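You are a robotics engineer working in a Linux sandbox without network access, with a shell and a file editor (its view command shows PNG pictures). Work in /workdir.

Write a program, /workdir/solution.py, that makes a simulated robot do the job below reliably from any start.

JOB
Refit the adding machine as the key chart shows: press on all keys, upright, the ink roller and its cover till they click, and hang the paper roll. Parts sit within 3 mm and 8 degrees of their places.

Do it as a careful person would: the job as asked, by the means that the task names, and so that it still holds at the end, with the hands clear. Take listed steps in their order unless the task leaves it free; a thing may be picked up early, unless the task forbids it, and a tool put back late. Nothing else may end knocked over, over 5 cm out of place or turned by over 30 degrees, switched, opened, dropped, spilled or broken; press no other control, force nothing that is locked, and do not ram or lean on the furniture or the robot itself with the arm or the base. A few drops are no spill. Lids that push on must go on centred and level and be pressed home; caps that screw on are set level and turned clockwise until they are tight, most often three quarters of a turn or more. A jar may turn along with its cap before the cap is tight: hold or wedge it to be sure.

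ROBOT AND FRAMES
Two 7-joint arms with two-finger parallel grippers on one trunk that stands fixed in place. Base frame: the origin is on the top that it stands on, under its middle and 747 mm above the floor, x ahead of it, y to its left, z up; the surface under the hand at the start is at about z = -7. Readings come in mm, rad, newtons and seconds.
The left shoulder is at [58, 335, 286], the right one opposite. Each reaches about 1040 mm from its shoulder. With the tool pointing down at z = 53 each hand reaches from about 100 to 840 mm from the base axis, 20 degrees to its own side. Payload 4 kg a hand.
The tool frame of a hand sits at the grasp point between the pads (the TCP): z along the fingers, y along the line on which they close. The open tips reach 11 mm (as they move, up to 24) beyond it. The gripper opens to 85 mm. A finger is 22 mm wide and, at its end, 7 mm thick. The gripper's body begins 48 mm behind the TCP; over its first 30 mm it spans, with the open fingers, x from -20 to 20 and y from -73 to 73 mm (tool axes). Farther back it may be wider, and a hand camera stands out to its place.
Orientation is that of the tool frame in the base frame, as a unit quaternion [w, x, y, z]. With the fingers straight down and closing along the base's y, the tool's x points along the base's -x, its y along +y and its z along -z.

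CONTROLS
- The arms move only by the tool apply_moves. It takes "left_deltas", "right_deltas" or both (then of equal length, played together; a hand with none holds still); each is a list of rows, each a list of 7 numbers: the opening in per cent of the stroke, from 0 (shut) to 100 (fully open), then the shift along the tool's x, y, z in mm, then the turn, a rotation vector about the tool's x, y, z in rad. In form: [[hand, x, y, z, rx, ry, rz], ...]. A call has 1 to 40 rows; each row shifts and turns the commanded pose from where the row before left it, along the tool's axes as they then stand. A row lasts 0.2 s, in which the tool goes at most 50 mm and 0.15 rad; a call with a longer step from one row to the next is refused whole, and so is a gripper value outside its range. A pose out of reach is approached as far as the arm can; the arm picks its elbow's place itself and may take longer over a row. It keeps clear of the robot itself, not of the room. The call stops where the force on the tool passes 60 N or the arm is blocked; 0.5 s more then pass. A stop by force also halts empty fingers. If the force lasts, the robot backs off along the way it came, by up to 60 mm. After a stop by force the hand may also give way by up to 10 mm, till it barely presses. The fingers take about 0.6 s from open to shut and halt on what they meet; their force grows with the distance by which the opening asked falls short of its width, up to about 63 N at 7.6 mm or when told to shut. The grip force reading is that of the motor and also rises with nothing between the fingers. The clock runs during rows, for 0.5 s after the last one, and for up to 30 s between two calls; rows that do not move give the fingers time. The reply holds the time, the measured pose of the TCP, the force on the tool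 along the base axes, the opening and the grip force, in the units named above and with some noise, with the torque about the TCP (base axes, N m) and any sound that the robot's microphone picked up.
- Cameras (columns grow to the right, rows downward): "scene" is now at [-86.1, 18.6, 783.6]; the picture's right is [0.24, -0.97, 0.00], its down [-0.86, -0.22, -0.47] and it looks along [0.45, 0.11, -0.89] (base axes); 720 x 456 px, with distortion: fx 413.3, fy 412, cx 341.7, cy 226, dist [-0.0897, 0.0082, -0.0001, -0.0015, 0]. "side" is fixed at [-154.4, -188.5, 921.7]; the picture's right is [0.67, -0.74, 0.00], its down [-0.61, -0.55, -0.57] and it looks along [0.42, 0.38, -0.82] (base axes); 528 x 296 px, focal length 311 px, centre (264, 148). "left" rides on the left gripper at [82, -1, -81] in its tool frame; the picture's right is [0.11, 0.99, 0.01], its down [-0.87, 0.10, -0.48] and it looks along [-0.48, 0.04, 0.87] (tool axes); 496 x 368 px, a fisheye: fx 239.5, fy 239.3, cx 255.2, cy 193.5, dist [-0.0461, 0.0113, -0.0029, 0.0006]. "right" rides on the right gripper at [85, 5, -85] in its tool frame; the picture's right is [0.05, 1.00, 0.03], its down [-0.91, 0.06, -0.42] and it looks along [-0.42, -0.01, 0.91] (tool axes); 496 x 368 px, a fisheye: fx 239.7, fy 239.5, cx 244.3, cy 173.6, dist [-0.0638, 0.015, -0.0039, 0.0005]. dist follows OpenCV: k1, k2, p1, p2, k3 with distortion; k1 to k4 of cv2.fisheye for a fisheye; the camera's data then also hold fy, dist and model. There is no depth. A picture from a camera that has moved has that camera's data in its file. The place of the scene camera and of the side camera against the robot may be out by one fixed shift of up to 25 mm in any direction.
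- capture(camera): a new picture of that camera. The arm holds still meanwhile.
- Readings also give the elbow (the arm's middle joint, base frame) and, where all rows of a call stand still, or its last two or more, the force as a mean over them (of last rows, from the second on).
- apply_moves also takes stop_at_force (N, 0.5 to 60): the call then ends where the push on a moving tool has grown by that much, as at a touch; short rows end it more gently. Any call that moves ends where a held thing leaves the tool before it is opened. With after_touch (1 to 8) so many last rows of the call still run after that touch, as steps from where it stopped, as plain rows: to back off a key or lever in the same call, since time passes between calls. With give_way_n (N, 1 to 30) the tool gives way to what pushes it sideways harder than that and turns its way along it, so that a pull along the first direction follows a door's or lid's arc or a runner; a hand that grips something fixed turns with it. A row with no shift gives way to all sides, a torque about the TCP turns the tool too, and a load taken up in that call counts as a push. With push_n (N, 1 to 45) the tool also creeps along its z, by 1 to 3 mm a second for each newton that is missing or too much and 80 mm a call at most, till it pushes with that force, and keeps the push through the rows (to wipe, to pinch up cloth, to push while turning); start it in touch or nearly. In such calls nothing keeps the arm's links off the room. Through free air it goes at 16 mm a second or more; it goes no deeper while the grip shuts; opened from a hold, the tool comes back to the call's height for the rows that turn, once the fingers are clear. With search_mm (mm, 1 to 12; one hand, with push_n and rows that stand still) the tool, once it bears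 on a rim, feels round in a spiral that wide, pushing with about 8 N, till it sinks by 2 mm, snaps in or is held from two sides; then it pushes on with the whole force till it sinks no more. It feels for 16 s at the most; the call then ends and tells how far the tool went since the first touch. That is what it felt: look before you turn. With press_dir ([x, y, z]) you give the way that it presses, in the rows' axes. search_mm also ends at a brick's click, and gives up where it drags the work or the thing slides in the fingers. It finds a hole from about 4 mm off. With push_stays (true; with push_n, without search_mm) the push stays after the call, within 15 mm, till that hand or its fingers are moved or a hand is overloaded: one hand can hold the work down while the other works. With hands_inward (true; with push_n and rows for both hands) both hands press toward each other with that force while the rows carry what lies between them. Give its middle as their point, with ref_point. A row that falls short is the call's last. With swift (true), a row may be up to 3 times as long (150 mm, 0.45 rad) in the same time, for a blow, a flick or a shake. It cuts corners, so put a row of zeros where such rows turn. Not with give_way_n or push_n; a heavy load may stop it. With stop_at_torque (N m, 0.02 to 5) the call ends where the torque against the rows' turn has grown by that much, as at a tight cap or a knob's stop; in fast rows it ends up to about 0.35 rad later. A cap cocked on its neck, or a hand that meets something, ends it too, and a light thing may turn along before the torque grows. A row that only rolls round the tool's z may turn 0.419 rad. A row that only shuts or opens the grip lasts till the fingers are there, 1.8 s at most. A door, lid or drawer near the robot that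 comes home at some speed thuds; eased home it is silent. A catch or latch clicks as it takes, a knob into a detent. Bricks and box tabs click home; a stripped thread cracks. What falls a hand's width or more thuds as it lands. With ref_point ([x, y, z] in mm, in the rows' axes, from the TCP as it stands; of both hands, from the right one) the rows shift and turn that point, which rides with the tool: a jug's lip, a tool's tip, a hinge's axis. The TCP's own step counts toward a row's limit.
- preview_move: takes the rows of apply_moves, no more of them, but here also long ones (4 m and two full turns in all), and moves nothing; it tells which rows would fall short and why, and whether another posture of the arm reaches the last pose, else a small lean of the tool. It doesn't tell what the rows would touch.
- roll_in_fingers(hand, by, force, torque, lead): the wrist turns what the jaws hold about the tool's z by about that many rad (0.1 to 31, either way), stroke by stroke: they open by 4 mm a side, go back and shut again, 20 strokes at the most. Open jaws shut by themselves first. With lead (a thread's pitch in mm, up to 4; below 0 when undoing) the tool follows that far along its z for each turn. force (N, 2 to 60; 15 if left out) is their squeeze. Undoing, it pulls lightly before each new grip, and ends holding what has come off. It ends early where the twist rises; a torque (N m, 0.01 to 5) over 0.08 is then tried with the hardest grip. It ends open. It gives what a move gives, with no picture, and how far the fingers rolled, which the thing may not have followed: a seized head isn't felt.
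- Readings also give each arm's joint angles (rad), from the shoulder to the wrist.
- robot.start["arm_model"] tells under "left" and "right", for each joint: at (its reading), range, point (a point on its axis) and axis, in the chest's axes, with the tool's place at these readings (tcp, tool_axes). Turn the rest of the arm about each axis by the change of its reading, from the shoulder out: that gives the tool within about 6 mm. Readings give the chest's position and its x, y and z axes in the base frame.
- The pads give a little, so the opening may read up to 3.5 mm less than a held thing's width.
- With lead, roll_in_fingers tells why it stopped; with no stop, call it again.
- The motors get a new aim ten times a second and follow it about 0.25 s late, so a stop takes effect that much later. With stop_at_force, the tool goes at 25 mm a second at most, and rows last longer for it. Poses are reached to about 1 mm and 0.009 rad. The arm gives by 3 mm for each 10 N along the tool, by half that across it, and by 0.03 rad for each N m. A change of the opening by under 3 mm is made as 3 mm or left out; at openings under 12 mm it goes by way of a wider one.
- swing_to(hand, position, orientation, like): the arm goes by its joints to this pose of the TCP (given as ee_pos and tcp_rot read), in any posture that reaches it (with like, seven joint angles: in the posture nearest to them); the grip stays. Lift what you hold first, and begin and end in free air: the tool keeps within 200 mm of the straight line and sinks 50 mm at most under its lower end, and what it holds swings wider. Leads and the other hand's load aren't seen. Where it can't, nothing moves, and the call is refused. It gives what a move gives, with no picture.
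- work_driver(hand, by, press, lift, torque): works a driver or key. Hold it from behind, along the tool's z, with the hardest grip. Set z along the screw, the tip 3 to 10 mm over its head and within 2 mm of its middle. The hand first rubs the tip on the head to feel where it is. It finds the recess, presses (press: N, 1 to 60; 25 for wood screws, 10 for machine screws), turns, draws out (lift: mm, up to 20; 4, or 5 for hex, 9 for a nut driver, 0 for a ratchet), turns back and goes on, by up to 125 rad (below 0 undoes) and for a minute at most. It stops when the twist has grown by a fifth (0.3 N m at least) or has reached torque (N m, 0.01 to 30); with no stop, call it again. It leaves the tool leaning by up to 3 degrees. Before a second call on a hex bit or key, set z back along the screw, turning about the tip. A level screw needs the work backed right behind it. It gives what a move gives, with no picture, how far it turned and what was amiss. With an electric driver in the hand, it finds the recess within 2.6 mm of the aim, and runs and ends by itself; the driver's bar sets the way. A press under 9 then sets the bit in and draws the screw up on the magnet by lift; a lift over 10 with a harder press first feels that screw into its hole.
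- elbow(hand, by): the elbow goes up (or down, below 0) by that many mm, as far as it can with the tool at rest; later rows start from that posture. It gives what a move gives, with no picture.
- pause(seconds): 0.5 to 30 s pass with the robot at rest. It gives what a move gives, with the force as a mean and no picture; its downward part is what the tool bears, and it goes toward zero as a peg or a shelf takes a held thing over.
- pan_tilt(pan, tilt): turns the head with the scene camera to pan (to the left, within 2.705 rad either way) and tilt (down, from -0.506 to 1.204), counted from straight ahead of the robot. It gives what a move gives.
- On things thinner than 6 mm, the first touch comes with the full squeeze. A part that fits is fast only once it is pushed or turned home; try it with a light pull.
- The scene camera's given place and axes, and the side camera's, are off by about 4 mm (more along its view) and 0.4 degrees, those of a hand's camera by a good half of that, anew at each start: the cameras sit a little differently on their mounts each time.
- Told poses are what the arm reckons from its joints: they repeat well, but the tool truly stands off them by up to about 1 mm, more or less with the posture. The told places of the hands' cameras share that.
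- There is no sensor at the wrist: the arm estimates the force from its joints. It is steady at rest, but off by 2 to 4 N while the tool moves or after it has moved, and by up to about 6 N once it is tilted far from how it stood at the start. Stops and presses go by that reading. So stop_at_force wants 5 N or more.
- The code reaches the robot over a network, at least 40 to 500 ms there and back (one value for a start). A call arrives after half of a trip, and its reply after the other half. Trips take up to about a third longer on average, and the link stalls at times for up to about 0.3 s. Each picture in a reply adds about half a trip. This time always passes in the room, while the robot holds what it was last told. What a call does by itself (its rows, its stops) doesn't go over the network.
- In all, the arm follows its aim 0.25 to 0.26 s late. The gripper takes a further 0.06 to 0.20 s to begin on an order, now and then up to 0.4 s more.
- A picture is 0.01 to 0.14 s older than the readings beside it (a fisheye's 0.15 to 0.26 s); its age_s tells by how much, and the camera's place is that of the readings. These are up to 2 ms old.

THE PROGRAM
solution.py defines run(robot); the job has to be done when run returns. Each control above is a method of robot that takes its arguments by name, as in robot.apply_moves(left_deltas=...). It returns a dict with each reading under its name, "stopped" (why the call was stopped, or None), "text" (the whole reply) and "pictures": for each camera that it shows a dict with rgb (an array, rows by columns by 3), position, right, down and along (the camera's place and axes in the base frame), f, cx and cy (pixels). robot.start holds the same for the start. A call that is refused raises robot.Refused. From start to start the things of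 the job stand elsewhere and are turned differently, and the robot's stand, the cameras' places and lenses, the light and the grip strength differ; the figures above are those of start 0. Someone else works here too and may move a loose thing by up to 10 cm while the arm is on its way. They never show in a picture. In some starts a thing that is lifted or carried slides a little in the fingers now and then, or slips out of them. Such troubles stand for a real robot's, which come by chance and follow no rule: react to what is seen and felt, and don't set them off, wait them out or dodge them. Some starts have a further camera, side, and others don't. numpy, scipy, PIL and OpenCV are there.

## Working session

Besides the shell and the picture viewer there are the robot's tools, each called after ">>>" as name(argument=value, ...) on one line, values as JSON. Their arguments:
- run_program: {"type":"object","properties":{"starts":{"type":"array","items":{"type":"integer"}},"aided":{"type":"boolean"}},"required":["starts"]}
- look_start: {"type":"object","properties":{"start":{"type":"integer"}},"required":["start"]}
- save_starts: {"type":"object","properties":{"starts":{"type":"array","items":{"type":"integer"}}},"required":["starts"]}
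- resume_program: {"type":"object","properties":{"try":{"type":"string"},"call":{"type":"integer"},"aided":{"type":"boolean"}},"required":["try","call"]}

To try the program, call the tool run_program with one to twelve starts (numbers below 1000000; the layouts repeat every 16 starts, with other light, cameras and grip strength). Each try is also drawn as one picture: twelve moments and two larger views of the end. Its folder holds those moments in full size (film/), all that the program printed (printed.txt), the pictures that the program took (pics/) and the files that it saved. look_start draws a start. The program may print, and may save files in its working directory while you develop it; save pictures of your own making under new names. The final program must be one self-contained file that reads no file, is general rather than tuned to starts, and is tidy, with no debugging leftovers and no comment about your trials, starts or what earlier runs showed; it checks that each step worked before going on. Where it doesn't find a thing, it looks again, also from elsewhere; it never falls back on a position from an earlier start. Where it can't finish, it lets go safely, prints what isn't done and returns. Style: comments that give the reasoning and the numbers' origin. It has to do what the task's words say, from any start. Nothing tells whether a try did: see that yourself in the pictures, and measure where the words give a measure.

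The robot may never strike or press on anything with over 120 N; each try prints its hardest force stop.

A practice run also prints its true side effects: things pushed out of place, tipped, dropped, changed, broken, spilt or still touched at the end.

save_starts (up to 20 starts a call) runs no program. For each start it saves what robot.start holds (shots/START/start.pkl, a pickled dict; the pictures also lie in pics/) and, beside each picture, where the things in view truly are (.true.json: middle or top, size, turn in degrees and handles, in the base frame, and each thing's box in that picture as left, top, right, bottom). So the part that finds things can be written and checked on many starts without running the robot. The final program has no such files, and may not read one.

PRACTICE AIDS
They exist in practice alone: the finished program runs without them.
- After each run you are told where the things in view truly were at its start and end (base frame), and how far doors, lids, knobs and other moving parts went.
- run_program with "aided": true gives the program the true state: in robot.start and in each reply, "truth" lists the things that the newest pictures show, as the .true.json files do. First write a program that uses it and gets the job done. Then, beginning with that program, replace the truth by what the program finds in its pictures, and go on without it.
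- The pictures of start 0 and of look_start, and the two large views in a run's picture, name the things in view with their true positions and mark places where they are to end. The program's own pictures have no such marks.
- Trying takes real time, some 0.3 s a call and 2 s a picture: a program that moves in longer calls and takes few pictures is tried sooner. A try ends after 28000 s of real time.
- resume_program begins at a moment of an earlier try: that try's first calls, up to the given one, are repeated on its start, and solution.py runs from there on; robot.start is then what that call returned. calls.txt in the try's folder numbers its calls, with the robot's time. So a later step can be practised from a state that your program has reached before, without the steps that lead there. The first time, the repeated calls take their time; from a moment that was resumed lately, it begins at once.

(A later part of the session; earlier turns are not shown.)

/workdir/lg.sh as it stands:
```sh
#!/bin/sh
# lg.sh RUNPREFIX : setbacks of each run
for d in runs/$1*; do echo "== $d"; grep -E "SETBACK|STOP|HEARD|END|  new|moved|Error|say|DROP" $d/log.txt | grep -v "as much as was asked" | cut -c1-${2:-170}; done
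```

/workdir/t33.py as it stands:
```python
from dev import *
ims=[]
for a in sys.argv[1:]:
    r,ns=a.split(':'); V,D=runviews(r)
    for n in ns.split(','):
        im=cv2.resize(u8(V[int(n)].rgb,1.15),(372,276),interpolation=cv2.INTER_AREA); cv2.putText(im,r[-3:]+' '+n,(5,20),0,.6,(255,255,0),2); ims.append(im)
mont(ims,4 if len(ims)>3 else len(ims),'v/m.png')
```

>>> run_program(starts=[124,125,126,127,131,133,135,137,138,139,140,149], aided=true)

```text
start 124: the program ran to its end; ended at 2515 s after 1684 calls; force stops 0; side effects: none; picture: runs/018_start124/film.png
truly, at the start (base frame, mm): adding machine middle [300.0, 67.0, 30.0], turned 62.0 degrees; paper roll middle [352.0, -199.0, 22.0], turned 84.0 degrees; seven keycap middle [420.0, 455.0, 7.0], turned 161.0 degrees; eight keycap middle [279.0, 306.0, 7.0], turned 9.0 degrees; nine keycap middle [228.0, 358.0, 7.0], turned -143.0 degrees; divide keycap middle [137.0, 393.0, -1.0], turned -88.0 degrees; clear keycap middle [254.0, -157.0, 7.0], turned -68.0 degrees; four keycap middle [326.0, 422.0, 7.0], turned -100.0 degrees; five keycap middle [149.0, -188.0, -1.0], turned -31.0 degrees; six keycap middle [408.0, 318.0, 7.0], turned 15.0 degrees; times keycap middle [159.0, 482.0, -1.0], turned 47.0 degrees; minus keycap middle [224.0, 287.0, 7.0], turned 87.0 degrees; one keycap middle [205.0, 485.0, -1.0], turned 125.0 degrees; two keycap middle [147.0, -243.0, -1.0], turned 84.0 degrees; three keycap middle [267.0, 379.0, 7.0], turned -145.0 degrees; plus keycap middle [262.0, -117.0, -1.0], turned 83.0 degrees
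truly, at the end (base frame, mm): adding machine middle [300.0, 67.0, 30.0], turned 62.0 degrees; paper roll middle [200.0, 120.0, 57.0], turned 63.0 degrees; seven keycap middle [310.0, 9.0, 29.0], turned 62.0 degrees; eight keycap middle [321.0, 30.0, 29.0], turned 62.0 degrees; nine keycap middle [332.0, 50.0, 29.0], turned 62.0 degrees; divide keycap middle [343.0, 71.0, 29.0], turned 62.0 degrees; clear keycap middle [354.0, 92.0, 29.0], turned 63.0 degrees; four keycap middle [331.0, -2.0, 29.0], turned 62.0 degrees; five keycap middle [342.0, 19.0, 29.0], turned 61.0 degrees; six keycap middle [353.0, 39.0, 29.0], turned 61.0 degrees; times keycap middle [363.0, 60.0, 29.0], turned 63.0 degrees; minus keycap middle [374.0, 81.0, 29.0], turned 62.0 degrees; one keycap middle [352.0, -13.0, 29.0], turned 62.0 degrees; two keycap middle [362.0, 8.0, 29.0], turned 62.0 degrees; three keycap middle [373.0, 29.0, 29.0], turned 62.0 degrees; plus keycap middle [394.0, 44.0, 29.0], turned 64.0 degrees
All parts are fitted.

start 125: the program ran to its end; ended at 1773 s after 1204 calls; force stops 0; side effects: none; picture: runs/018_start125/film.png
truly, at the start (base frame, mm): adding machine middle [335.0, 70.0, 35.0], turned -95.0 degrees; paper roll middle [400.0, -254.0, 25.0], turned 84.0 degrees; seven keycap middle [356.0, 281.0, 9.0], turned -98.0 degrees; eight keycap middle [227.0, 400.0, 1.0], turned -147.0 degrees; nine keycap middle [245.0, 265.0, 7.0], turned -38.0 degrees; divide keycap middle [353.0, 224.0, 9.0], turned 3.0 degrees; clear keycap middle [471.0, 313.0, 9.0], turned -28.0 degrees; four keycap middle [322.0, 401.0, 9.0], turned -44.0 degrees; five keycap middle [288.0, -302.0, 9.0], turned 134.0 degrees; six keycap middle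 [307.0, 243.0, 9.0], turned -78.0 degrees; times keycap middle [240.0, 207.0, 5.0], turned -144.0 degrees; minus keycap middle [188.0, -305.0, 1.0], turned 91.0 degrees; one keycap middle [149.0, 231.0, 1.0], turned 105.0 degrees; two keycap middle [146.0, -323.0, 1.0], turned -35.0 degrees; three keycap middle [311.0, 288.0, 9.0], turned -70.0 degrees; plus keycap middle [212.0, -204.0, 9.0], turned -59.0 degrees
truly, at the end (base frame, mm): adding machine middle [336.0, 71.0, 35.0], turned -95.0 degrees; paper roll middle [457.0, 60.0, 64.0], turned -95.0 degrees; seven keycap middle [302.0, 124.0, 33.0], turned -95.0 degrees; eight keycap middle [299.0, 99.0, 33.0], turned -96.0 degrees; nine keycap middle [297.0, 74.0, 33.0], turned -96.0 degrees; divide keycap middle [295.0, 49.0, 33.0], turned -96.0 degrees; clear keycap middle [293.0, 24.0, 33.0], turned -95.0 degrees; four keycap middle [277.0, 127.0, 33.0], turned -96.0 degrees; five keycap middle [274.0, 102.0, 33.0], turned -95.0 degrees; six keycap middle [272.0, 77.0, 33.0], turned -94.0 degrees; times keycap middle [270.0, 52.0, 33.0], turned -95.0 degrees; minus keycap middle [268.0, 27.0, 33.0], turned -95.0 degrees; one keycap middle [252.0, 129.0, 33.0], turned -95.0 degrees; two keycap middle [250.0, 104.0, 33.0], turned -95.0 degrees; three keycap middle [247.0, 79.0, 33.0], turned -95.0 degrees; plus keycap middle [232.0, 55.0, 33.0], turned -96.0 degrees
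All parts are fitted.

start 126: the program ran to its end; ended at 1744 s after 1195 calls; force stops 0; side effects: none; picture: runs/018_start126/film.png
truly, at the start (base frame, mm): adding machine middle [334.0, 55.0, 35.0], turned -100.0 degrees; paper roll middle [371.0, -257.0, 26.0], turned 90.0 degrees; seven keycap middle [320.0, 318.0, 11.0], turned -92.0 degrees; eight keycap middle [172.0, 267.0, 3.0], turned 156.0 degrees; nine keycap middle [290.0, 200.0, 11.0], turned -16.0 degrees; divide keycap middle [250.0, 316.0, 11.0], turned -41.0 degrees; clear keycap middle [271.0, 267.0, 11.0], turned 125.0 degrees; four keycap middle [293.0, 386.0, 11.0], turned -103.0 degrees; five keycap middle [150.0, -366.0, 3.0], turned 169.0 degrees; six keycap middle [414.0, 310.0, 11.0], turned -155.0 degrees; times keycap middle [156.0, 348.0, 3.0], turned -176.0 degrees; minus keycap middle [161.0, -260.0, 3.0], turned -12.0 degrees; one keycap middle [361.0, 291.0, 11.0], turned 143.0 degrees; two keycap middle [244.0, 380.0, 11.0], turned 51.0 degrees; three keycap middle [263.0, -321.0, 11.0], turned -25.0 degrees; plus keycap middle [221.0, -216.0, 11.0], turned -87.0 degrees
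truly, at the end (base frame, mm): adding machine middle [334.0, 55.0, 35.0], turned -100.0 degrees; paper roll middle [451.0, 33.0, 64.0], turned 80.0 degrees; seven keycap middle [305.0, 109.0, 34.0], turned -100.0 degrees; eight keycap middle [301.0, 85.0, 34.0], turned -98.0 degrees; nine keycap middle [297.0, 61.0, 34.0], turned -101.0 degrees; divide keycap middle [293.0, 37.0, 34.0], turned -100.0 degrees; clear keycap middle [289.0, 13.0, 34.0], turned -97.0 degrees; four keycap middle [281.0, 113.0, 34.0], turned -100.0 degrees; five keycap middle [277.0, 89.0, 34.0], turned -100.0 degrees; six keycap middle [273.0, 65.0, 34.0], turned -99.0 degrees; times keycap middle [269.0, 41.0, 34.0], turned -100.0 degrees; minus keycap middle [265.0, 17.0, 34.0], turned -99.0 degrees; one keycap middle [257.0, 117.0, 34.0], turned -97.0 degrees; two keycap middle [253.0, 93.0, 34.0], turned -103.0 degrees; three keycap middle [249.0, 69.0, 34.0], turned -98.0 degrees; plus keycap middle [233.0, 47.0, 34.0], turned -100.0 degrees
All parts are fitted.

start 127: the program ran to its end; ended at 2370 s after 1362 calls; force stops 0; side effects: none; picture: runs/018_start127/film.png
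truly, at the start (base frame, mm): adding machine middle [356.0, 70.0, 36.0], turned -98.0 degrees; paper roll middle [427.0, -244.0, 26.0], turned 86.0 degrees; seven keycap middle [240.0, -275.0, 10.0], turned -79.0 degrees; eight keycap middle [268.0, 381.0, 1.0], turned -28.0 degrees; nine keycap middle [485.0, 200.0, 9.0], turned -27.0 degrees; divide keycap middle [170.0, 251.0, 1.0], turned 172.0 degrees; clear keycap middle [387.0, 373.0, 9.0], turned -81.0 degrees; four keycap middle [506.0, 372.0, 9.0], turned -24.0 degrees; five keycap middle [332.0, 218.0, 9.0], turned 69.0 degrees; six keycap middle [193.0, 296.0, 1.0], turned -75.0 degrees; times keycap middle [350.0, 347.0, 9.0], turned 35.0 degrees; minus keycap middle [324.0, -267.0, 10.0], turned 8.0 degrees; one keycap middle [325.0, 390.0, 9.0], turned 72.0 degrees; two keycap middle [165.0, -352.0, 1.0], turned -113.0 degrees; three keycap middle [419.0, 400.0, 9.0], turned -150.0 degrees; plus keycap middle [272.0, -173.0, 10.0], turned -1.0 degrees
truly, at the end (base frame, mm): adding machine middle [303.0, 93.0, 36.0], turned -97.0 degrees; paper roll middle [429.0, 77.0, 66.0], turned -97.0 degrees; seven keycap middle [270.0, 150.0, 35.0], turned -96.0 degrees; eight keycap middle [267.0, 124.0, 35.0], turned -97.0 degrees; nine keycap middle [264.0, 99.0, 35.0], turned -97.0 degrees; divide keycap middle [261.0, 73.0, 35.0], turned -96.0 degrees; clear keycap middle [257.0, 47.0, 35.0], turned -98.0 degrees; four keycap middle [245.0, 153.0, 35.0], turned -97.0 degrees; five keycap middle [241.0, 128.0, 35.0], turned -97.0 degrees; six keycap middle [238.0, 102.0, 35.0], turned -97.0 degrees; times keycap middle [235.0, 76.0, 35.0], turned -97.0 degrees; minus keycap middle [231.0, 50.0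, 35.0], turned -97.0 degrees; one keycap middle [219.0, 157.0, 35.0], turned -97.0 degrees; two keycap middle [216.0, 131.0, 35.0], turned -98.0 degrees; three keycap middle [212.0, 105.0, 35.0], turned -97.0 degrees; plus keycap middle [196.0, 81.0, 35.0], turned -98.0 degrees
All parts are fitted.

start 131: the program ran to its end; ended at 2011 s after 1294 calls; force stops 0; side effects: none; picture: runs/018_start131/film.png
truly, at the start (base frame, mm): adding machine middle [336.0, 84.0, 39.0], turned -117.0 degrees; paper roll middle [346.0, -245.0, 29.0], turned 77.0 degrees; seven keycap middle [358.0, 385.0, 12.0], turned 98.0 degrees; eight keycap middle [205.0, 403.0, 4.0], turned 95.0 degrees; nine keycap middle [223.0, 332.0, 4.0], turned -130.0 degrees; divide keycap middle [446.0, 223.0, 12.0], turned -177.0 degrees; clear keycap middle [250.0, 415.0, 4.0], turned -107.0 degrees; four keycap middle [305.0, 357.0, 12.0], turned -94.0 degrees; five keycap middle [127.0, -276.0, 10.0], turned 53.0 degrees; six keycap middle [190.0, 251.0, 4.0], turned -10.0 degrees; times keycap middle [296.0, 330.0, 12.0], turned 6.0 degrees; minus keycap middle [118.0, -229.0, 4.0], turned -102.0 degrees; one keycap middle [272.0, 261.0, 12.0], turned 151.0 degrees; two keycap middle [118.0, -188.0, 4.0], turned -93.0 degrees; three keycap middle [514.0, 390.0, 12.0], turned -127.0 degrees; plus keycap middle [469.0, 357.0, 12.0], turned 164.0 degrees
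truly, at the end (base frame, mm): adding machine middle [336.0, 84.0, 39.0], turned -117.0 degrees; paper roll middle [448.0, 27.0, 69.0], turned -117.0 degrees; seven keycap middle [324.0, 148.0, 37.0], turned -117.0 degrees; eight keycap middle [312.0, 125.0, 37.0], turned -117.0 degrees; nine keycap middle [300.0, 102.0, 37.0], turned -117.0 degrees; divide keycap middle [289.0, 79.0, 37.0], turned -117.0 degrees; clear keycap middle [277.0, 56.0, 37.0], turned -118.0 degrees; four keycap middle [301.0, 160.0, 37.0], turned -117.0 degrees; five keycap middle [289.0, 137.0, 37.0], turned -117.0 degrees; six keycap middle [277.0, 114.0, 37.0], turned -117.0 degrees; times keycap middle [266.0, 91.0, 37.0], turned -117.0 degrees; minus keycap middle [254.0, 68.0, 37.0], turned -117.0 degrees; one keycap middle [278.0, 172.0, 37.0], turned -117.0 degrees; two keycap middle [266.0, 149.0, 37.0], turned -117.0 degrees; three keycap middle [254.0, 126.0, 37.0], turned -117.0 degrees; plus keycap middle [231.0, 108.0, 37.0], turned -117.0 degrees
All parts are fitted.

start 133: the program ran to its end; ended at 2288 s after 1452 calls; force stops 0; side effects: none; picture: runs/018_start133/film.png
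truly, at the start (base frame, mm): adding machine middle [311.0, 122.0, 39.0], turned -89.0 degrees; paper roll middle [406.0, -201.0, 30.0], turned -90.0 degrees; seven keycap middle [287.0, 388.0, 13.0], turned 176.0 degrees; eight keycap middle [105.0, 398.0, 5.0], turned 167.0 degrees; nine keycap middle [284.0, 437.0, 13.0], turned -139.0 degrees; divide keycap middle [286.0, -227.0, 13.0], turned -83.0 degrees; clear keycap middle [418.0, 427.0, 13.0], turned -19.0 degrees; four keycap middle [204.0, 456.0, 13.0], turned 141.0 degrees; five keycap middle [229.0, 373.0, 13.0], turned -67.0 degrees; six keycap middle [117.0, 273.0, 5.0], turned 2.0 degrees; times keycap middle [332.0, 423.0, 13.0], turned 93.0 degrees; minus keycap middle [289.0, 336.0, 13.0], turned 8.0 degrees; one keycap middle [234.0, 425.0, 13.0], turned -126.0 degrees; two keycap middle [151.0, -251.0, 5.0], turned -2.0 degrees; three keycap middle [249.0, -263.0, 13.0], turned 83.0 degrees; plus keycap middle [214.0, -159.0, 13.0], turned 66.0 degrees
truly, at the end (base frame, mm): adding machine middle [311.0, 122.0, 39.0], turned -89.0 degrees; paper roll middle [436.0, 124.0, 69.0], turned 91.0 degrees; seven keycap middle [271.0, 173.0, 38.0], turned -89.0 degrees; eight keycap middle [272.0, 147.0, 38.0], turned -89.0 degrees; nine keycap middle [272.0, 122.0, 38.0], turned -89.0 degrees; divide keycap middle [272.0, 96.0, 38.0], turned -89.0 degrees; clear keycap middle [272.0, 71.0, 38.0], turned -89.0 degrees; four keycap middle [246.0, 172.0, 38.0], turned -89.0 degrees; five keycap middle [246.0, 147.0, 38.0], turned -90.0 degrees; six keycap middle [246.0, 121.0, 38.0], turned -89.0 degrees; times keycap middle [247.0, 96.0, 38.0], turned -90.0 degrees; minus keycap middle [247.0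, 70.0, 38.0], turned -90.0 degrees; one keycap middle [220.0, 172.0, 38.0], turned -87.0 degrees; two keycap middle [221.0, 147.0, 38.0], turned -90.0 degrees; three keycap middle [221.0, 121.0, 38.0], turned -89.0 degrees; plus keycap middle [208.0, 95.0, 38.0], turned -89.0 degrees
All parts are fitted.

start 135: the program ran to its end; ended at 1966 s after 1327 calls; force stops 0; side effects: none; picture: runs/018_start135/film.png
truly, at the start (base frame, mm): adding machine middle [336.0, 155.0, 33.0], turned -96.0 degrees; paper roll middle [425.0, -193.0, 24.0], turned 91.0 degrees; seven keycap middle [291.0, 363.0, 7.0], turned -50.0 degrees; eight keycap middle [403.0, 309.0, 7.0], turned -107.0 degrees; nine keycap middle [215.0, 280.0, -1.0], turned -31.0 degrees; divide keycap middle [312.0, 307.0, 7.0], turned 13.0 degrees; clear keycap middle [140.0, 376.0, -1.0], turned 131.0 degrees; four keycap middle [164.0, 286.0, -1.0], turned 133.0 degrees; five keycap middle [190.0, -197.0, -1.0], turned 27.0 degrees; six keycap middle [322.0, 416.0, 7.0], turned 57.0 degrees; times keycap middle [192.0, 345.0, -1.0], turned -64.0 degrees; minus keycap middle [238.0, -260.0, 7.0], turned -29.0 degrees; one keycap middle [237.0, 406.0, 7.0], turned -35.0 degrees; two keycap middle [182.0, -255.0, -1.0], turned 71.0 degrees; three keycap middle [322.0, 495.0, -1.0], turned -125.0 degrees; plus keycap middle [314.0, -314.0, 7.0], turned 168.0 degrees
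truly, at the end (base frame, mm): adding machine middle [336.0, 155.0, 33.0], turned -96.0 degrees; paper roll middle [462.0, 142.0, 63.0], turned -96.0 degrees; seven keycap middle [302.0, 210.0, 32.0], turned -97.0 degrees; eight keycap middle [299.0, 185.0, 32.0], turned -96.0 degrees; nine keycap middle [297.0, 159.0, 32.0], turned -96.0 degrees; divide keycap middle [294.0, 133.0, 32.0], turned -97.0 degrees; clear keycap middle [291.0, 108.0, 32.0], turned -96.0 degrees; four keycap middle [277.0, 213.0, 32.0], turned -96.0 degrees; five keycap middle [274.0, 188.0, 32.0], turned -97.0 degrees; six keycap middle [271.0, 162.0, 32.0], turned -96.0 degrees; times keycap middle [268.0, 136.0, 32.0], turned -96.0 degrees; minus keycap middle [265.0, 111.0, 32.0], turned -96.0 degrees; one keycap middle [251.0, 216.0, 32.0], turned -96.0 degrees; two keycap middle [248.0, 190.0, 32.0], turned -96.0 degrees; three keycap middle [245.0, 165.0, 32.0], turned -96.0 degrees; plus keycap middle [230.0, 140.0, 32.0], turned -96.0 degrees
All parts are fitted.

start 137: the program ran to its end; ended at 2141 s after 1226 calls; force stops 0; side effects: none; picture: runs/018_start137/film.png
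truly, at the start (base frame, mm): adding machine middle [261.0, 178.0, 33.0], turned -17.0 degrees; paper roll middle [428.0, -104.0, 24.0], turned 90.0 degrees; seven keycap middle [349.0, 459.0, 7.0], turned -18.0 degrees; eight keycap middle [309.0, 472.0, 7.0], turned 63.0 degrees; nine keycap middle [252.0, 467.0, 7.0], turned 175.0 degrees; divide keycap middle [199.0, 387.0, 0.0], turned -144.0 degrees; clear keycap middle [137.0, 400.0, 0.0], turned 16.0 degrees; four keycap middle [123.0, 520.0, 0.0], turned 104.0 degrees; five keycap middle [178.0, -182.0, 0.0], turned -135.0 degrees; six keycap middle [279.0, 389.0, 7.0], turned -57.0 degrees; times keycap middle [176.0, 493.0, 0.0], turned -178.0 degrees; minus keycap middle [180.0, -138.0, 0.0], turned -36.0 degrees; one keycap middle [134.0, 360.0, 0.0], turned 26.0 degrees; two keycap middle [223.0, -170.0, 3.0], turned 109.0 degrees; three keycap middle [429.0, 372.0, 7.0], turned 106.0 degrees; plus keycap middle [326.0, -61.0, 8.0], turned -149.0 degrees
truly, at the end (base frame, mm): adding machine middle [261.0, 178.0, 33.0], turned -17.0 degrees; paper roll middle [428.0, -104.0, 24.0], turned 90.0 degrees; seven keycap middle [202.0, 156.0, 32.0], turned -17.0 degrees; eight keycap middle [226.0, 149.0, 32.0], turned -17.0 degrees; nine keycap middle [250.0, 141.0, 32.0], turned -17.0 degrees; divide keycap middle [274.0, 134.0, 32.0], turned -17.0 degrees; clear keycap middle [298.0, 127.0, 32.0], turned -17.0 degrees; four keycap middle [286.0, 181.0, 49.0], turned 56.0 degrees; five keycap middle [219.0, 125.0, 32.0], turned -16.0 degrees; six keycap middle [243.0, 118.0, 32.0], turned -16.0 degrees; times keycap middle [267.0, 110.0, 32.0], turned -17.0 degrees; minus keycap middle [290.0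, 103.0, 32.0], turned -17.0 degrees; one keycap middle [188.0, 108.0, 32.0], turned -17.0 degrees; two keycap middle [212.0, 101.0, 32.0], turned -17.0 degrees; three keycap middle [236.0, 94.0, 32.0], turned -17.0 degrees; plus keycap middle [256.0, 75.0, 32.0], turned -17.0 degrees
Not fitted: 4, point, ink roller, cover, paper roll.

start 138: the program ran to its end; ended at 1768 s after 1148 calls; force stops 0; side effects: none; picture: runs/018_start138/film.png
truly, at the start (base frame, mm): adding machine middle [429.0, 154.0, 33.0], turned -180.0 degrees; paper roll middle [454.0, -126.0, 24.0], turned 85.0 degrees; seven keycap middle [396.0, 365.0, 9.0], turned -179.0 degrees; eight keycap middle [200.0, 539.0, 1.0], turned -41.0 degrees; nine keycap middle [248.0, 473.0, 9.0], turned 90.0 degrees; divide keycap middle [159.0, 330.0, 1.0], turned 165.0 degrees; clear keycap middle [188.0, 489.0, 1.0], turned 122.0 degrees; four keycap middle [407.0, 433.0, 9.0], turned 163.0 degrees; five keycap middle [288.0, -225.0, 9.0], turned 154.0 degrees; six keycap middle [256.0, 370.0, 9.0], turned 4.0 degrees; times keycap middle [191.0, 396.0, 1.0], turned 112.0 degrees; minus keycap middle [315.0, 433.0, 9.0], turned 10.0 degrees; one keycap middle [321.0, -155.0, 9.0], turned 102.0 degrees; two keycap middle [192.0, -163.0, 1.0], turned 109.0 degrees; three keycap middle [290.0, 513.0, 9.0], turned 78.0 degrees; plus keycap middle [330.0, -59.0, 9.0], turned -27.0 degrees
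truly, at the end (base frame, mm): adding machine middle [429.0, 155.0, 33.0], turned -180.0 degrees; paper roll middle [431.0, 39.0, 60.0], turned 0.0 degrees; seven keycap middle [477.0, 191.0, 31.0], turned -180.0 degrees; eight keycap middle [453.0, 191.0, 31.0], turned -180.0 degrees; nine keycap middle [429.0, 191.0, 31.0], turned -179.0 degrees; divide keycap middle [405.0, 191.0, 31.0], turned 180.0 degrees; clear keycap middle [382.0, 191.0, 31.0], turned -180.0 degrees; four keycap middle [477.0, 215.0, 31.0], turned -180.0 degrees; five keycap middle [453.0, 215.0, 31.0], turned -180.0 degrees; six keycap middle [429.0, 215.0, 31.0], turned 180.0 degrees; times keycap middle [405.0, 215.0, 31.0], turned -177.0 degrees; minus keycap middle [381.0, 215.0, 31.0], turned -180.0 degrees; one keycap middle [476.0, 239.0, 31.0], turned 179.0 degrees; two keycap middle [453.0, 239.0, 31.0], turned -179.0 degrees; three keycap middle [429.0, 239.0, 31.0], turned -180.0 degrees; plus keycap middle [405.0, 250.0, 31.0], turned 180.0 degrees
All parts are fitted.

start 139: the program ran to its end; ended at 2024 s after 1304 calls; force stops 0; side effects: none; picture: runs/018_start139/film.png
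truly, at the start (base frame, mm): adding machine middle [339.0, 136.0, 33.0], turned -80.0 degrees; paper roll middle [409.0, -180.0, 24.0], turned 92.0 degrees; seven keycap middle [254.0, 478.0, 7.0], turned -2.0 degrees; eight keycap middle [275.0, -188.0, 7.0], turned -172.0 degrees; nine keycap middle [331.0, 360.0, 7.0], turned -42.0 degrees; divide keycap middle [154.0, 386.0, -1.0], turned 124.0 degrees; clear keycap middle [198.0, 433.0, -1.0], turned -67.0 degrees; four keycap middle [105.0, 428.0, -1.0], turned 83.0 degrees; five keycap middle [178.0, -243.0, -1.0], turned 123.0 degrees; six keycap middle [199.0, 473.0, -1.0], turned -97.0 degrees; times keycap middle [141.0, 295.0, -1.0], turned -58.0 degrees; minus keycap middle [172.0, -172.0, -1.0], turned 98.0 degrees; one keycap middle [184.0, 325.0, -1.0], turned -90.0 degrees; two keycap middle [292.0, 289.0, 7.0], turned 152.0 degrees; three keycap middle [421.0, 443.0, 7.0], turned -76.0 degrees; plus keycap middle [222.0, -149.0, 7.0], turned 71.0 degrees
truly, at the end (base frame, mm): adding machine middle [339.0, 135.0, 33.0], turned -80.0 degrees; paper roll middle [461.0, 157.0, 63.0], turned -80.0 degrees; seven keycap middle [292.0, 179.0, 32.0], turned -80.0 degrees; eight keycap middle [296.0, 154.0, 32.0], turned -80.0 degrees; nine keycap middle [300.0, 129.0, 32.0], turned -81.0 degrees; divide keycap middle [304.0, 104.0, 32.0], turned -80.0 degrees; clear keycap middle [309.0, 79.0, 32.0], turned -80.0 degrees; four keycap middle [267.0, 174.0, 32.0], turned -80.0 degrees; five keycap middle [271.0, 149.0, 32.0], turned -81.0 degrees; six keycap middle [275.0, 124.0, 32.0], turned -80.0 degrees; times keycap middle [279.0, 99.0, 32.0], turned -80.0 degrees; minus keycap middle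 [284.0, 74.0, 32.0], turned -80.0 degrees; one keycap middle [242.0, 170.0, 32.0], turned -80.0 degrees; two keycap middle [246.0, 145.0, 32.0], turned -80.0 degrees; three keycap middle [250.0, 120.0, 32.0], turned -80.0 degrees; plus keycap middle [242.0, 93.0, 32.0], turned -80.0 degrees
All parts are fitted.

start 140: the program ran to its end; ended at 3090 s after 1649 calls; force stops 0; side effects: none; picture: runs/018_start140/film.png
truly, at the start (base frame, mm): adding machine middle [300.0, 67.0, 30.0], turned 62.0 degrees; paper roll middle [352.0, -199.0, 22.0], turned 84.0 degrees; seven keycap middle [420.0, 456.0, 7.0], turned 161.0 degrees; eight keycap middle [279.0, 306.0, 7.0], turned 9.0 degrees; nine keycap middle [228.0, 359.0, 7.0], turned -143.0 degrees; divide keycap middle [137.0, 393.0, -1.0], turned -88.0 degrees; clear keycap middle [254.0, -157.0, 7.0], turned -68.0 degrees; four keycap middle [326.0, 422.0, 7.0], turned -100.0 degrees; five keycap middle [150.0, -188.0, -1.0], turned -31.0 degrees; six keycap middle [408.0, 318.0, 7.0], turned 15.0 degrees; times keycap middle [159.0, 482.0, -1.0], turned 47.0 degrees; minus keycap middle [224.0, 287.0, 7.0], turned 87.0 degrees; one keycap middle [205.0, 485.0, -1.0], turned 125.0 degrees; two keycap middle [147.0, -243.0, -1.0], turned 84.0 degrees; three keycap middle [266.0, 379.0, 7.0], turned -145.0 degrees; plus keycap middle [262.0, -117.0, -1.0], turned 83.0 degrees
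truly, at the end (base frame, mm): adding machine middle [299.0, 67.0, 30.0], turned 63.0 degrees; paper roll middle [198.0, 120.0, 57.0], turned -118.0 degrees; seven keycap middle [309.0, 9.0, 29.0], turned 63.0 degrees; eight keycap middle [320.0, 30.0, 29.0], turned 63.0 degrees; nine keycap middle [330.0, 50.0, 29.0], turned 63.0 degrees; divide keycap middle [341.0, 71.0, 29.0], turned 63.0 degrees; clear keycap middle [352.0, 92.0, 29.0], turned 62.0 degrees; four keycap middle [330.0, -2.0, 29.0], turned 64.0 degrees; five keycap middle [341.0, 19.0, 29.0], turned 60.0 degrees; six keycap middle [351.0, 40.0, 29.0], turned 63.0 degrees; times keycap middle [362.0, 60.0, 29.0], turned 63.0 degrees; minus keycap middle [372.0, 81.0, 29.0], turned 63.0 degrees; one keycap middle [351.0, -12.0, 29.0], turned 63.0 degrees; two keycap middle [361.0, 8.0, 29.0], turned 63.0 degrees; three keycap middle [372.0, 29.0, 29.0], turned 62.0 degrees; plus keycap middle [393.0, 44.0, 29.0], turned 62.0 degrees
All parts are fitted.

start 149: the program ran to its end; ended at 2574 s after 1427 calls; force stops 0; side effects: none; picture: runs/018_start149/film.png
truly, at the start (base frame, mm): adding machine middle [311.0, 122.0, 39.0], turned -89.0 degrees; paper roll middle [412.0, -205.0, 30.0], turned -90.0 degrees; seven keycap middle [287.0, 388.0, 13.0], turned 176.0 degrees; eight keycap middle [105.0, 398.0, 5.0], turned 167.0 degrees; nine keycap middle [284.0, 437.0, 13.0], turned -139.0 degrees; divide keycap middle [286.0, -227.0, 13.0], turned -83.0 degrees; clear keycap middle [418.0, 427.0, 13.0], turned -19.0 degrees; four keycap middle [204.0, 456.0, 13.0], turned 141.0 degrees; five keycap middle [229.0, 373.0, 13.0], turned -67.0 degrees;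 six keycap middle [117.0, 273.0, 5.0], turned 2.0 degrees; times keycap middle [332.0, 423.0, 13.0], turned 93.0 degrees; minus keycap middle [289.0, 336.0, 13.0], turned 8.0 degrees; one keycap middle [234.0, 425.0, 13.0], turned -126.0 degrees; two keycap middle [151.0, -251.0, 5.0], turned -2.0 degrees; three keycap middle [249.0, -263.0, 13.0], turned 83.0 degrees; plus keycap middle [214.0, -159.0, 13.0], turned 66.0 degrees
truly, at the end (base frame, mm): adding machine middle [311.0, 123.0, 39.0], turned -89.0 degrees; paper roll middle [436.0, 126.0, 69.0], turned 91.0 degrees; seven keycap middle [271.0, 173.0, 38.0], turned -90.0 degrees; eight keycap middle [271.0, 148.0, 38.0], turned -89.0 degrees; nine keycap middle [272.0, 122.0, 38.0], turned -89.0 degrees; divide keycap middle [272.0, 97.0, 38.0], turned -89.0 degrees; clear keycap middle [273.0, 71.0, 38.0], turned -90.0 degrees; four keycap middle [246.0, 173.0, 38.0], turned -89.0 degrees; five keycap middle [246.0, 147.0, 38.0], turned -88.0 degrees; six keycap middle [246.0, 122.0, 38.0], turned -89.0 degrees; times keycap middle [247.0, 96.0, 38.0], turned -89.0 degrees; minus keycap middle [247.0, 71.0, 38.0], turned -89.0 degrees; one keycap middle [220.0, 173.0, 38.0], turned -89.0 degrees; two keycap middle [220.0, 147.0, 38.0], turned -89.0 degrees; three keycap middle [221.0, 122.0, 38.0], turned -90.0 degrees; plus keycap middle [208.0, 96.0, 38.0], turned -89.0 degrees
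All parts are fitted.
```

```bash
cd /workdir && ./lg.sh 018 130 | grep -v "One look" | cut -c1-130; grep -h "press .* False" runs/018*/log.txt
```

```text
== runs/018_start124
1705 c1173 p177 SETBACK there is no room yet to grip the ink roller [ 285.6 -306.1   70.7] 85.30 
1748 c1202 p183 SETBACK there is no room yet to grip the ink roller [ 286.3 -273.9   71. ] 85.30 
1789 c1229 p189 SETBACK there is no room yet to grip the ink roller [ 286.5 -306.9   71.1] 85.30 
1831 c1257 p195 SETBACK there is no room yet to grip the ink roller [ 285.5 -273.8   71.5] 85.30 
1894 c1297 p202 SETBACK the hand met something beside the ink roller [ 256.4 -274.    36.6] 35.70 
1903 c1303 p204 machine moved [0.1  0.02 0.64] 0.67
1951 c1330 p213 machine moved [ 0.13  0.22 -0.43] 0.61
2030 c1381 p227 SETBACK there is no room yet to grip the ink roller [ 296.1 -313.3   92. ] 84.70 
2074 c1411 p233 SETBACK there is no room yet to grip the ink roller [ 302.2 -282.1   92.7] 84.70 
2515 c1684 p275 END real 2124 cpu 229 q3 1.05 elbow y 542.90 missing []
== runs/018_start125
517 c343 p60 SETBACK the 0 slid in the fingers [225.  118.7  82.7] 19.20 
991 c679 p110 SETBACK the 6 is not where it was seen [264.7 195.2  72.1] 85.20 
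995 c682 p111   new [('6', 0.85, 403, 247, 6)]
1773 c1204 p189 END real 1488 cpu 124 q3 0.93 elbow y 477.90 missing []
== runs/018_start126
385 c248 p49 SETBACK the divide has been moved [256.8 321.   51.6] 27.50 
392 c253 p50   new [('divide', 0.93, 284, 246, 9)]
1219 c842 p135 SETBACK there is no room yet to grip the 5 [ 186.9 -372.9   98.1] 84.80 
1744 c1195 p190 END real 1560 cpu 123 q3 1.04 elbow y 489.80 missing []
== runs/018_start127
70 c39 p9 SETBACK the machine moved while it was being measured
1492 c880 p146    HEARD thud
1492 c880 p146    STOP stopped in row 8 (right hand): the held thing left the tool; the commanded pose is now the measured one
1492 c880 p146 SETBACK stopped in row 8 (right hand): the held thing left the tool; the commanded pose is now the measured one [28
1495 c882 p147   new [('7', 0.48, 386, -125, 6)]
1702 c993 p164    HEARD thud
1702 c993 p164    STOP stopped in row 6 (right hand): the held thing left the tool; the commanded pose is now the measured one
1702 c993 p164 SETBACK stopped in row 6 (right hand): the held thing left the tool; the commanded pose is now the measured one [45
1704 c995 p165   new [('7', 0.47, 459, -114, 6)]
2313 c1328 p217 machine moved [ 0.09 -0.01  0.53] 0.08
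2328 c1338 p221 machine moved [-0.26 -0.61  0.05] 0.04
2369 c1362 p225 END real 2008 cpu 158 q3 0.84 elbow y 428.10 missing []
== runs/018_start131
795 c505 p87 SETBACK the 7 is not where it was seen [299.2 358.9  74.5] 85.20 
799 c508 p88   new [('7', 0.95, 321, 428, 8)]
1457 c952 p150 SETBACK there is no room yet to grip the 5 [ 158.7 -251.9  113. ] 85.20 
2011 c1294 p207 END real 1762 cpu 143 q3 0.72 elbow y 503.90 missing []
== runs/018_start133
1230 c780 p123 SETBACK the 1 has been moved [329.7 -17.1  43.4] 28.30 
1234 c783 p124   new [('1', 0.91, 398, -83, 10)]
2093 c1339 p210 SETBACK the cover did not show clearly [ 315.6 -291.6   84.8] 85.20 
2104 c1342 p211   new [('cover', 0.91, 349, -324, 17)]
2287 c1452 p229 END real 1859 cpu 153 q3 0.95 elbow y 521.20 missing []
== runs/018_start135
983 c667 p111    STOP stopped in row 1 (left hand): the held thing left the tool; the commanded pose is now the measured one
985 c668 p111 SETBACK the 1 slipped out [461.2  29.2  86.4] 13.10 
989 c671 p112   new [('1', 0.8, 503, -46, 4)]
1545 c1059 p170    STOP stopped in row 1 (right hand): the held thing left the tool; the commanded pose is now the measured one
1547 c1060 p170 SETBACK the right hand met something on its way [273.9 187.9  79.7] 13.10 
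1551 c1063 p171   new [('5', 0.48, 274, 187, 39)]
1965 c1327 p211 END real 1673 cpu 135 q3 0.85 elbow y 537.00 missing []
== runs/018_start137
575 c325 p58    HEARD thud
575 c325 p58    STOP stopped in row 7 (left hand): the held thing left the tool; the commanded pose is now the measured one
575 c325 p58 SETBACK stopped in row 7 (left hand): the held thing left the tool; the commanded pose is now the measured one [347.1
578 c327 p59   new []
585 c330 p60   new []
601 c336 p61   new []
696 c389 p68    STOP stopped in row 3 (left hand): the held thing left the tool; the commanded pose is now the measured one
696 c389 p68 SETBACK stopped in row 3 (left hand): the held thing left the tool; the commanded pose is now the measured one [248.2
699 c391 p69   new []
710 c396 p70   new [('paper roll', 0.51, 466, 270, 22), ('point', 0.41, 297, 191, 39)]
1012 c579 p99 SETBACK there is no room yet to grip the 1 [209.  322.1  88.5] 85.20 
1747 c1026 p165 SETBACK the point is not where it was seen [431.2 361.4  68.6] 85.20 
1752 c1029 p166 SETBACK the point is not where it was seen [291.7 254.8  90.3] 85.20 
1758 c1033 p168 machine moved [-0.33  0.24  0.47] 0.30
1820 c1063 p178 machine moved [ 0.75 -0.69 -0.73] 0.25
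1859 c1083 p186 SETBACK the point is not where it was seen [ 499.3 -123.    90.8] 85.20 
1871 c1089 p187 SETBACK the point is not where it was seen [303.9 259.3  90.5] 85.20 
1877 c1093 p189 machine moved [-0.32  0.59  0.67] 0.21
1944 c1128 p199 machine moved [ 0.26 -0.43 -0.81] 0.24
1980 c1147 p205 SETBACK the point is not where it was seen [448.1 -35.6  89.9] 85.20 
1998 c1155 p206 SETBACK the point is not where it was seen [299.7 258.2  91.1] 85.20 
2004 c1159 p208 machine moved [-0.5   0.6   0.62] 0.21
2075 c1194 p218 machine moved [ 0.28 -0.63 -0.66] 0.19
2130 c1221 p224 SETBACK the point is not where it was seen [306.9 255.6  90.3] 85.20 
2135 c1224 p225 SETBACK the point is not where it was seen [476.3 381.8  68.5] 85.20 
2141 c1226 p225 END real 1725 cpu 190 q3 1.06 elbow y 572.20 missing ['4', 'point', 'ink roller', 'cover', 'paper roll']
== runs/018_start138
288 c174 p39 SETBACK the point is not where it was seen [315.1 503.1  76. ] 85.00 
292 c177 p40   new [('point', 0.97, 258, 537, 6)]
967 c640 p105 SETBACK the 6 has been moved [264.  370.6  49.3] 26.90 
972 c644 p106   new [('6', 0.87, 336, 384, 6)]
1310 c867 p136    STOP stopped in row 10 (right hand): the held thing left the tool; the commanded pose is now the measured one
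1311 c868 p136 SETBACK the right hand met something on its way [476.8 239.   85.1] 10.80 
1314 c871 p137   new [('1', 0.47, 476, 239, 39)]
1767 c1148 p182 END real 1492 cpu 128 q3 0.88 elbow y 536.10 missing []
== runs/018_start139
595 c379 p64 SETBACK the fingers did not close on the times [160.3 287.2  42.8] 24.80 
600 c383 p65   new [('times', 0.96, 146, 219, 4)]
1560 c1023 p156 SETBACK the 3 is not where it was seen [ 516.8 -181.7   68.7] 85.20 
2024 c1304 p200 END real 1650 cpu 128 q3 0.72 elbow y 547.00 missing []
== runs/018_start140
1924 c1045 p162    HEARD thud
1924 c1045 p162    STOP stopped in row 7 (left hand): the held thing left the tool; the commanded pose is now the measured one
1924 c1045 p162 SETBACK stopped in row 7 (left hand): the held thing left the tool; the commanded pose is now the measured one [36
1931 c1049 p163   new [('point', 0.46, 200, 535, 7)]
2194 c1180 p185 SETBACK the point is not where it was seen [273.  547.8  74.4] 85.00 
2199 c1183 p186   new [('point', 0.95, 341, 591, 6)]
2432 c1306 p208 SETBACK there is no room yet to grip the ink roller [ 289.  -308.1   92.3] 85.30 
2483 c1334 p214 SETBACK there is no room yet to grip the ink roller [ 288.4 -272.4   92.7] 85.30 
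2534 c1361 p220 SETBACK there is no room yet to grip the ink roller [ 288.  -308.4   92.4] 85.30 
2585 c1389 p226 SETBACK there is no room yet to grip the ink roller [ 288.1 -272.4   92. ] 85.30 
3089 c1649 p270 END real 2515 cpu 217 q3 0.81 elbow y 533.90 missing []
== runs/018_start149
2573 c1427 p214 END real 2029 cpu 142 q3 0.95 elbow y 514.10 missing []
1275 c844 p132   press 40 False [ 0.4  -0.25 -1.39] [ -9.1 -15.   31.8] 1
1363 c903 p142   press 28 False [ 0.5   1.34 -0.38] [-3.7 -7.  24.1] 0
1368 c905 p142   press 40 False [-0.8   0.44 -1.38] [-10.5 -13.8  33.4] 1
```

```bash
cd /workdir && sed -n '/c31[0-9] p5/,/p62/p' runs/018_start137/log.txt | cut -c1-260 | head -14; grep -n "survey" runs/018_start137/log.txt | cut -c1-500 | tail -4; python t33.py 018_start137:59,60,61,69,70,166
```

```text
551 c311 p57   lead point 0.00 -83.26
551 c311 p57 seen point 0.97 0.97 [196.2  562.66   6.84] -83.26 tilt 0.00
551 c311 p57 grasp 0.70 18.87 27.87 lean 0 [  1.04 269.47  27.18   0.    -0.    -2.49]
559 c315 p58   there 0.86 0.00 [0. 0. 0.] True
569 c322 p58   gap 18.80 18.87 43.90 [ 0.5  -0.34 -0.52]
575 c325 p58    HEARD thud
575 c325 p58    STOP stopped in row 7 (left hand): the held thing left the tool; the commanded pose is now the measured one
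575 c325 p58 SETBACK stopped in row 7 (left hand): the held thing left the tool; the commanded pose is now the measured one [347.1 274.  133.2] 11.50 
578 c327 p59   new []
585 c330 p60   new []
601 c336 p61   new []
611 c338 p61    swing [0.258, 0.073, 0.035, 1.808, -0.005, 1.262, -1.627] [-0.387, -0.093, 0.106, 1.873, 0.007, 1.361, 0.798] None
621 c345 p63 seen 4 0.93 0.93 [122.92 519.4    7.14] 103.73 tilt 0.00
621 c345 p63 grasp 6.93 18.87 27.87 lean -0.25 [  1.26 203.15  27.46  -0.13   0.21   0.55]
254:1921 c1116 p197 survey [('paper roll', 1.51, 466, 270, 22), ('ink roller', 0.96, 237, -242, 5), ('paper roll', 0.96, 427, -103, 21), ('cover', 0.89, 431, -211, 11), ('paper roll', 0.47, 411, -346, 21), ('point', 0.43, 289, 196, 40), ('plus', 0.42, 212, -481, 5)]
260:1974 c1144 p204 survey [('paper roll', 1.51, 466, 270, 22), ('ink roller', 0.96, 237, -242, 5), ('paper roll', 0.96, 427, -103, 21), ('cover', 0.9, 427, -211, 11), ('point', 0.49, 511, -53, 5), ('paper roll', 0.47, 411, -346, 21), ('point', 0.43, 289, 196, 40), ('plus', 0.42, 212, -481, 5)]
266:2054 c1185 p216 survey [('paper roll', 1.51, 466, 270, 22), ('ink roller', 0.96, 237, -242, 5), ('paper roll', 0.96, 427, -103, 21), ('cover', 0.9, 427, -211, 11), ('paper roll', 0.47, 411, -346, 21), ('plus', 0.42, 212, -481, 5), ('point', 0.42, 297, 192, 39), ('point', 0.4, 476, 318, 6)]
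272:2112 c1212 p223 survey [('paper roll', 1.51, 466, 270, 22), ('ink roller', 0.98, 237, -239, 5), ('paper roll', 0.96, 427, -103, 21), ('cover', 0.93, 431, -207, 11), ('paper roll', 0.47, 411, -346, 21), ('plus', 0.42, 212, -481, 5), ('point', 0.42, 297, 192, 39), ('point', 0.4, 476, 318, 6)]
```

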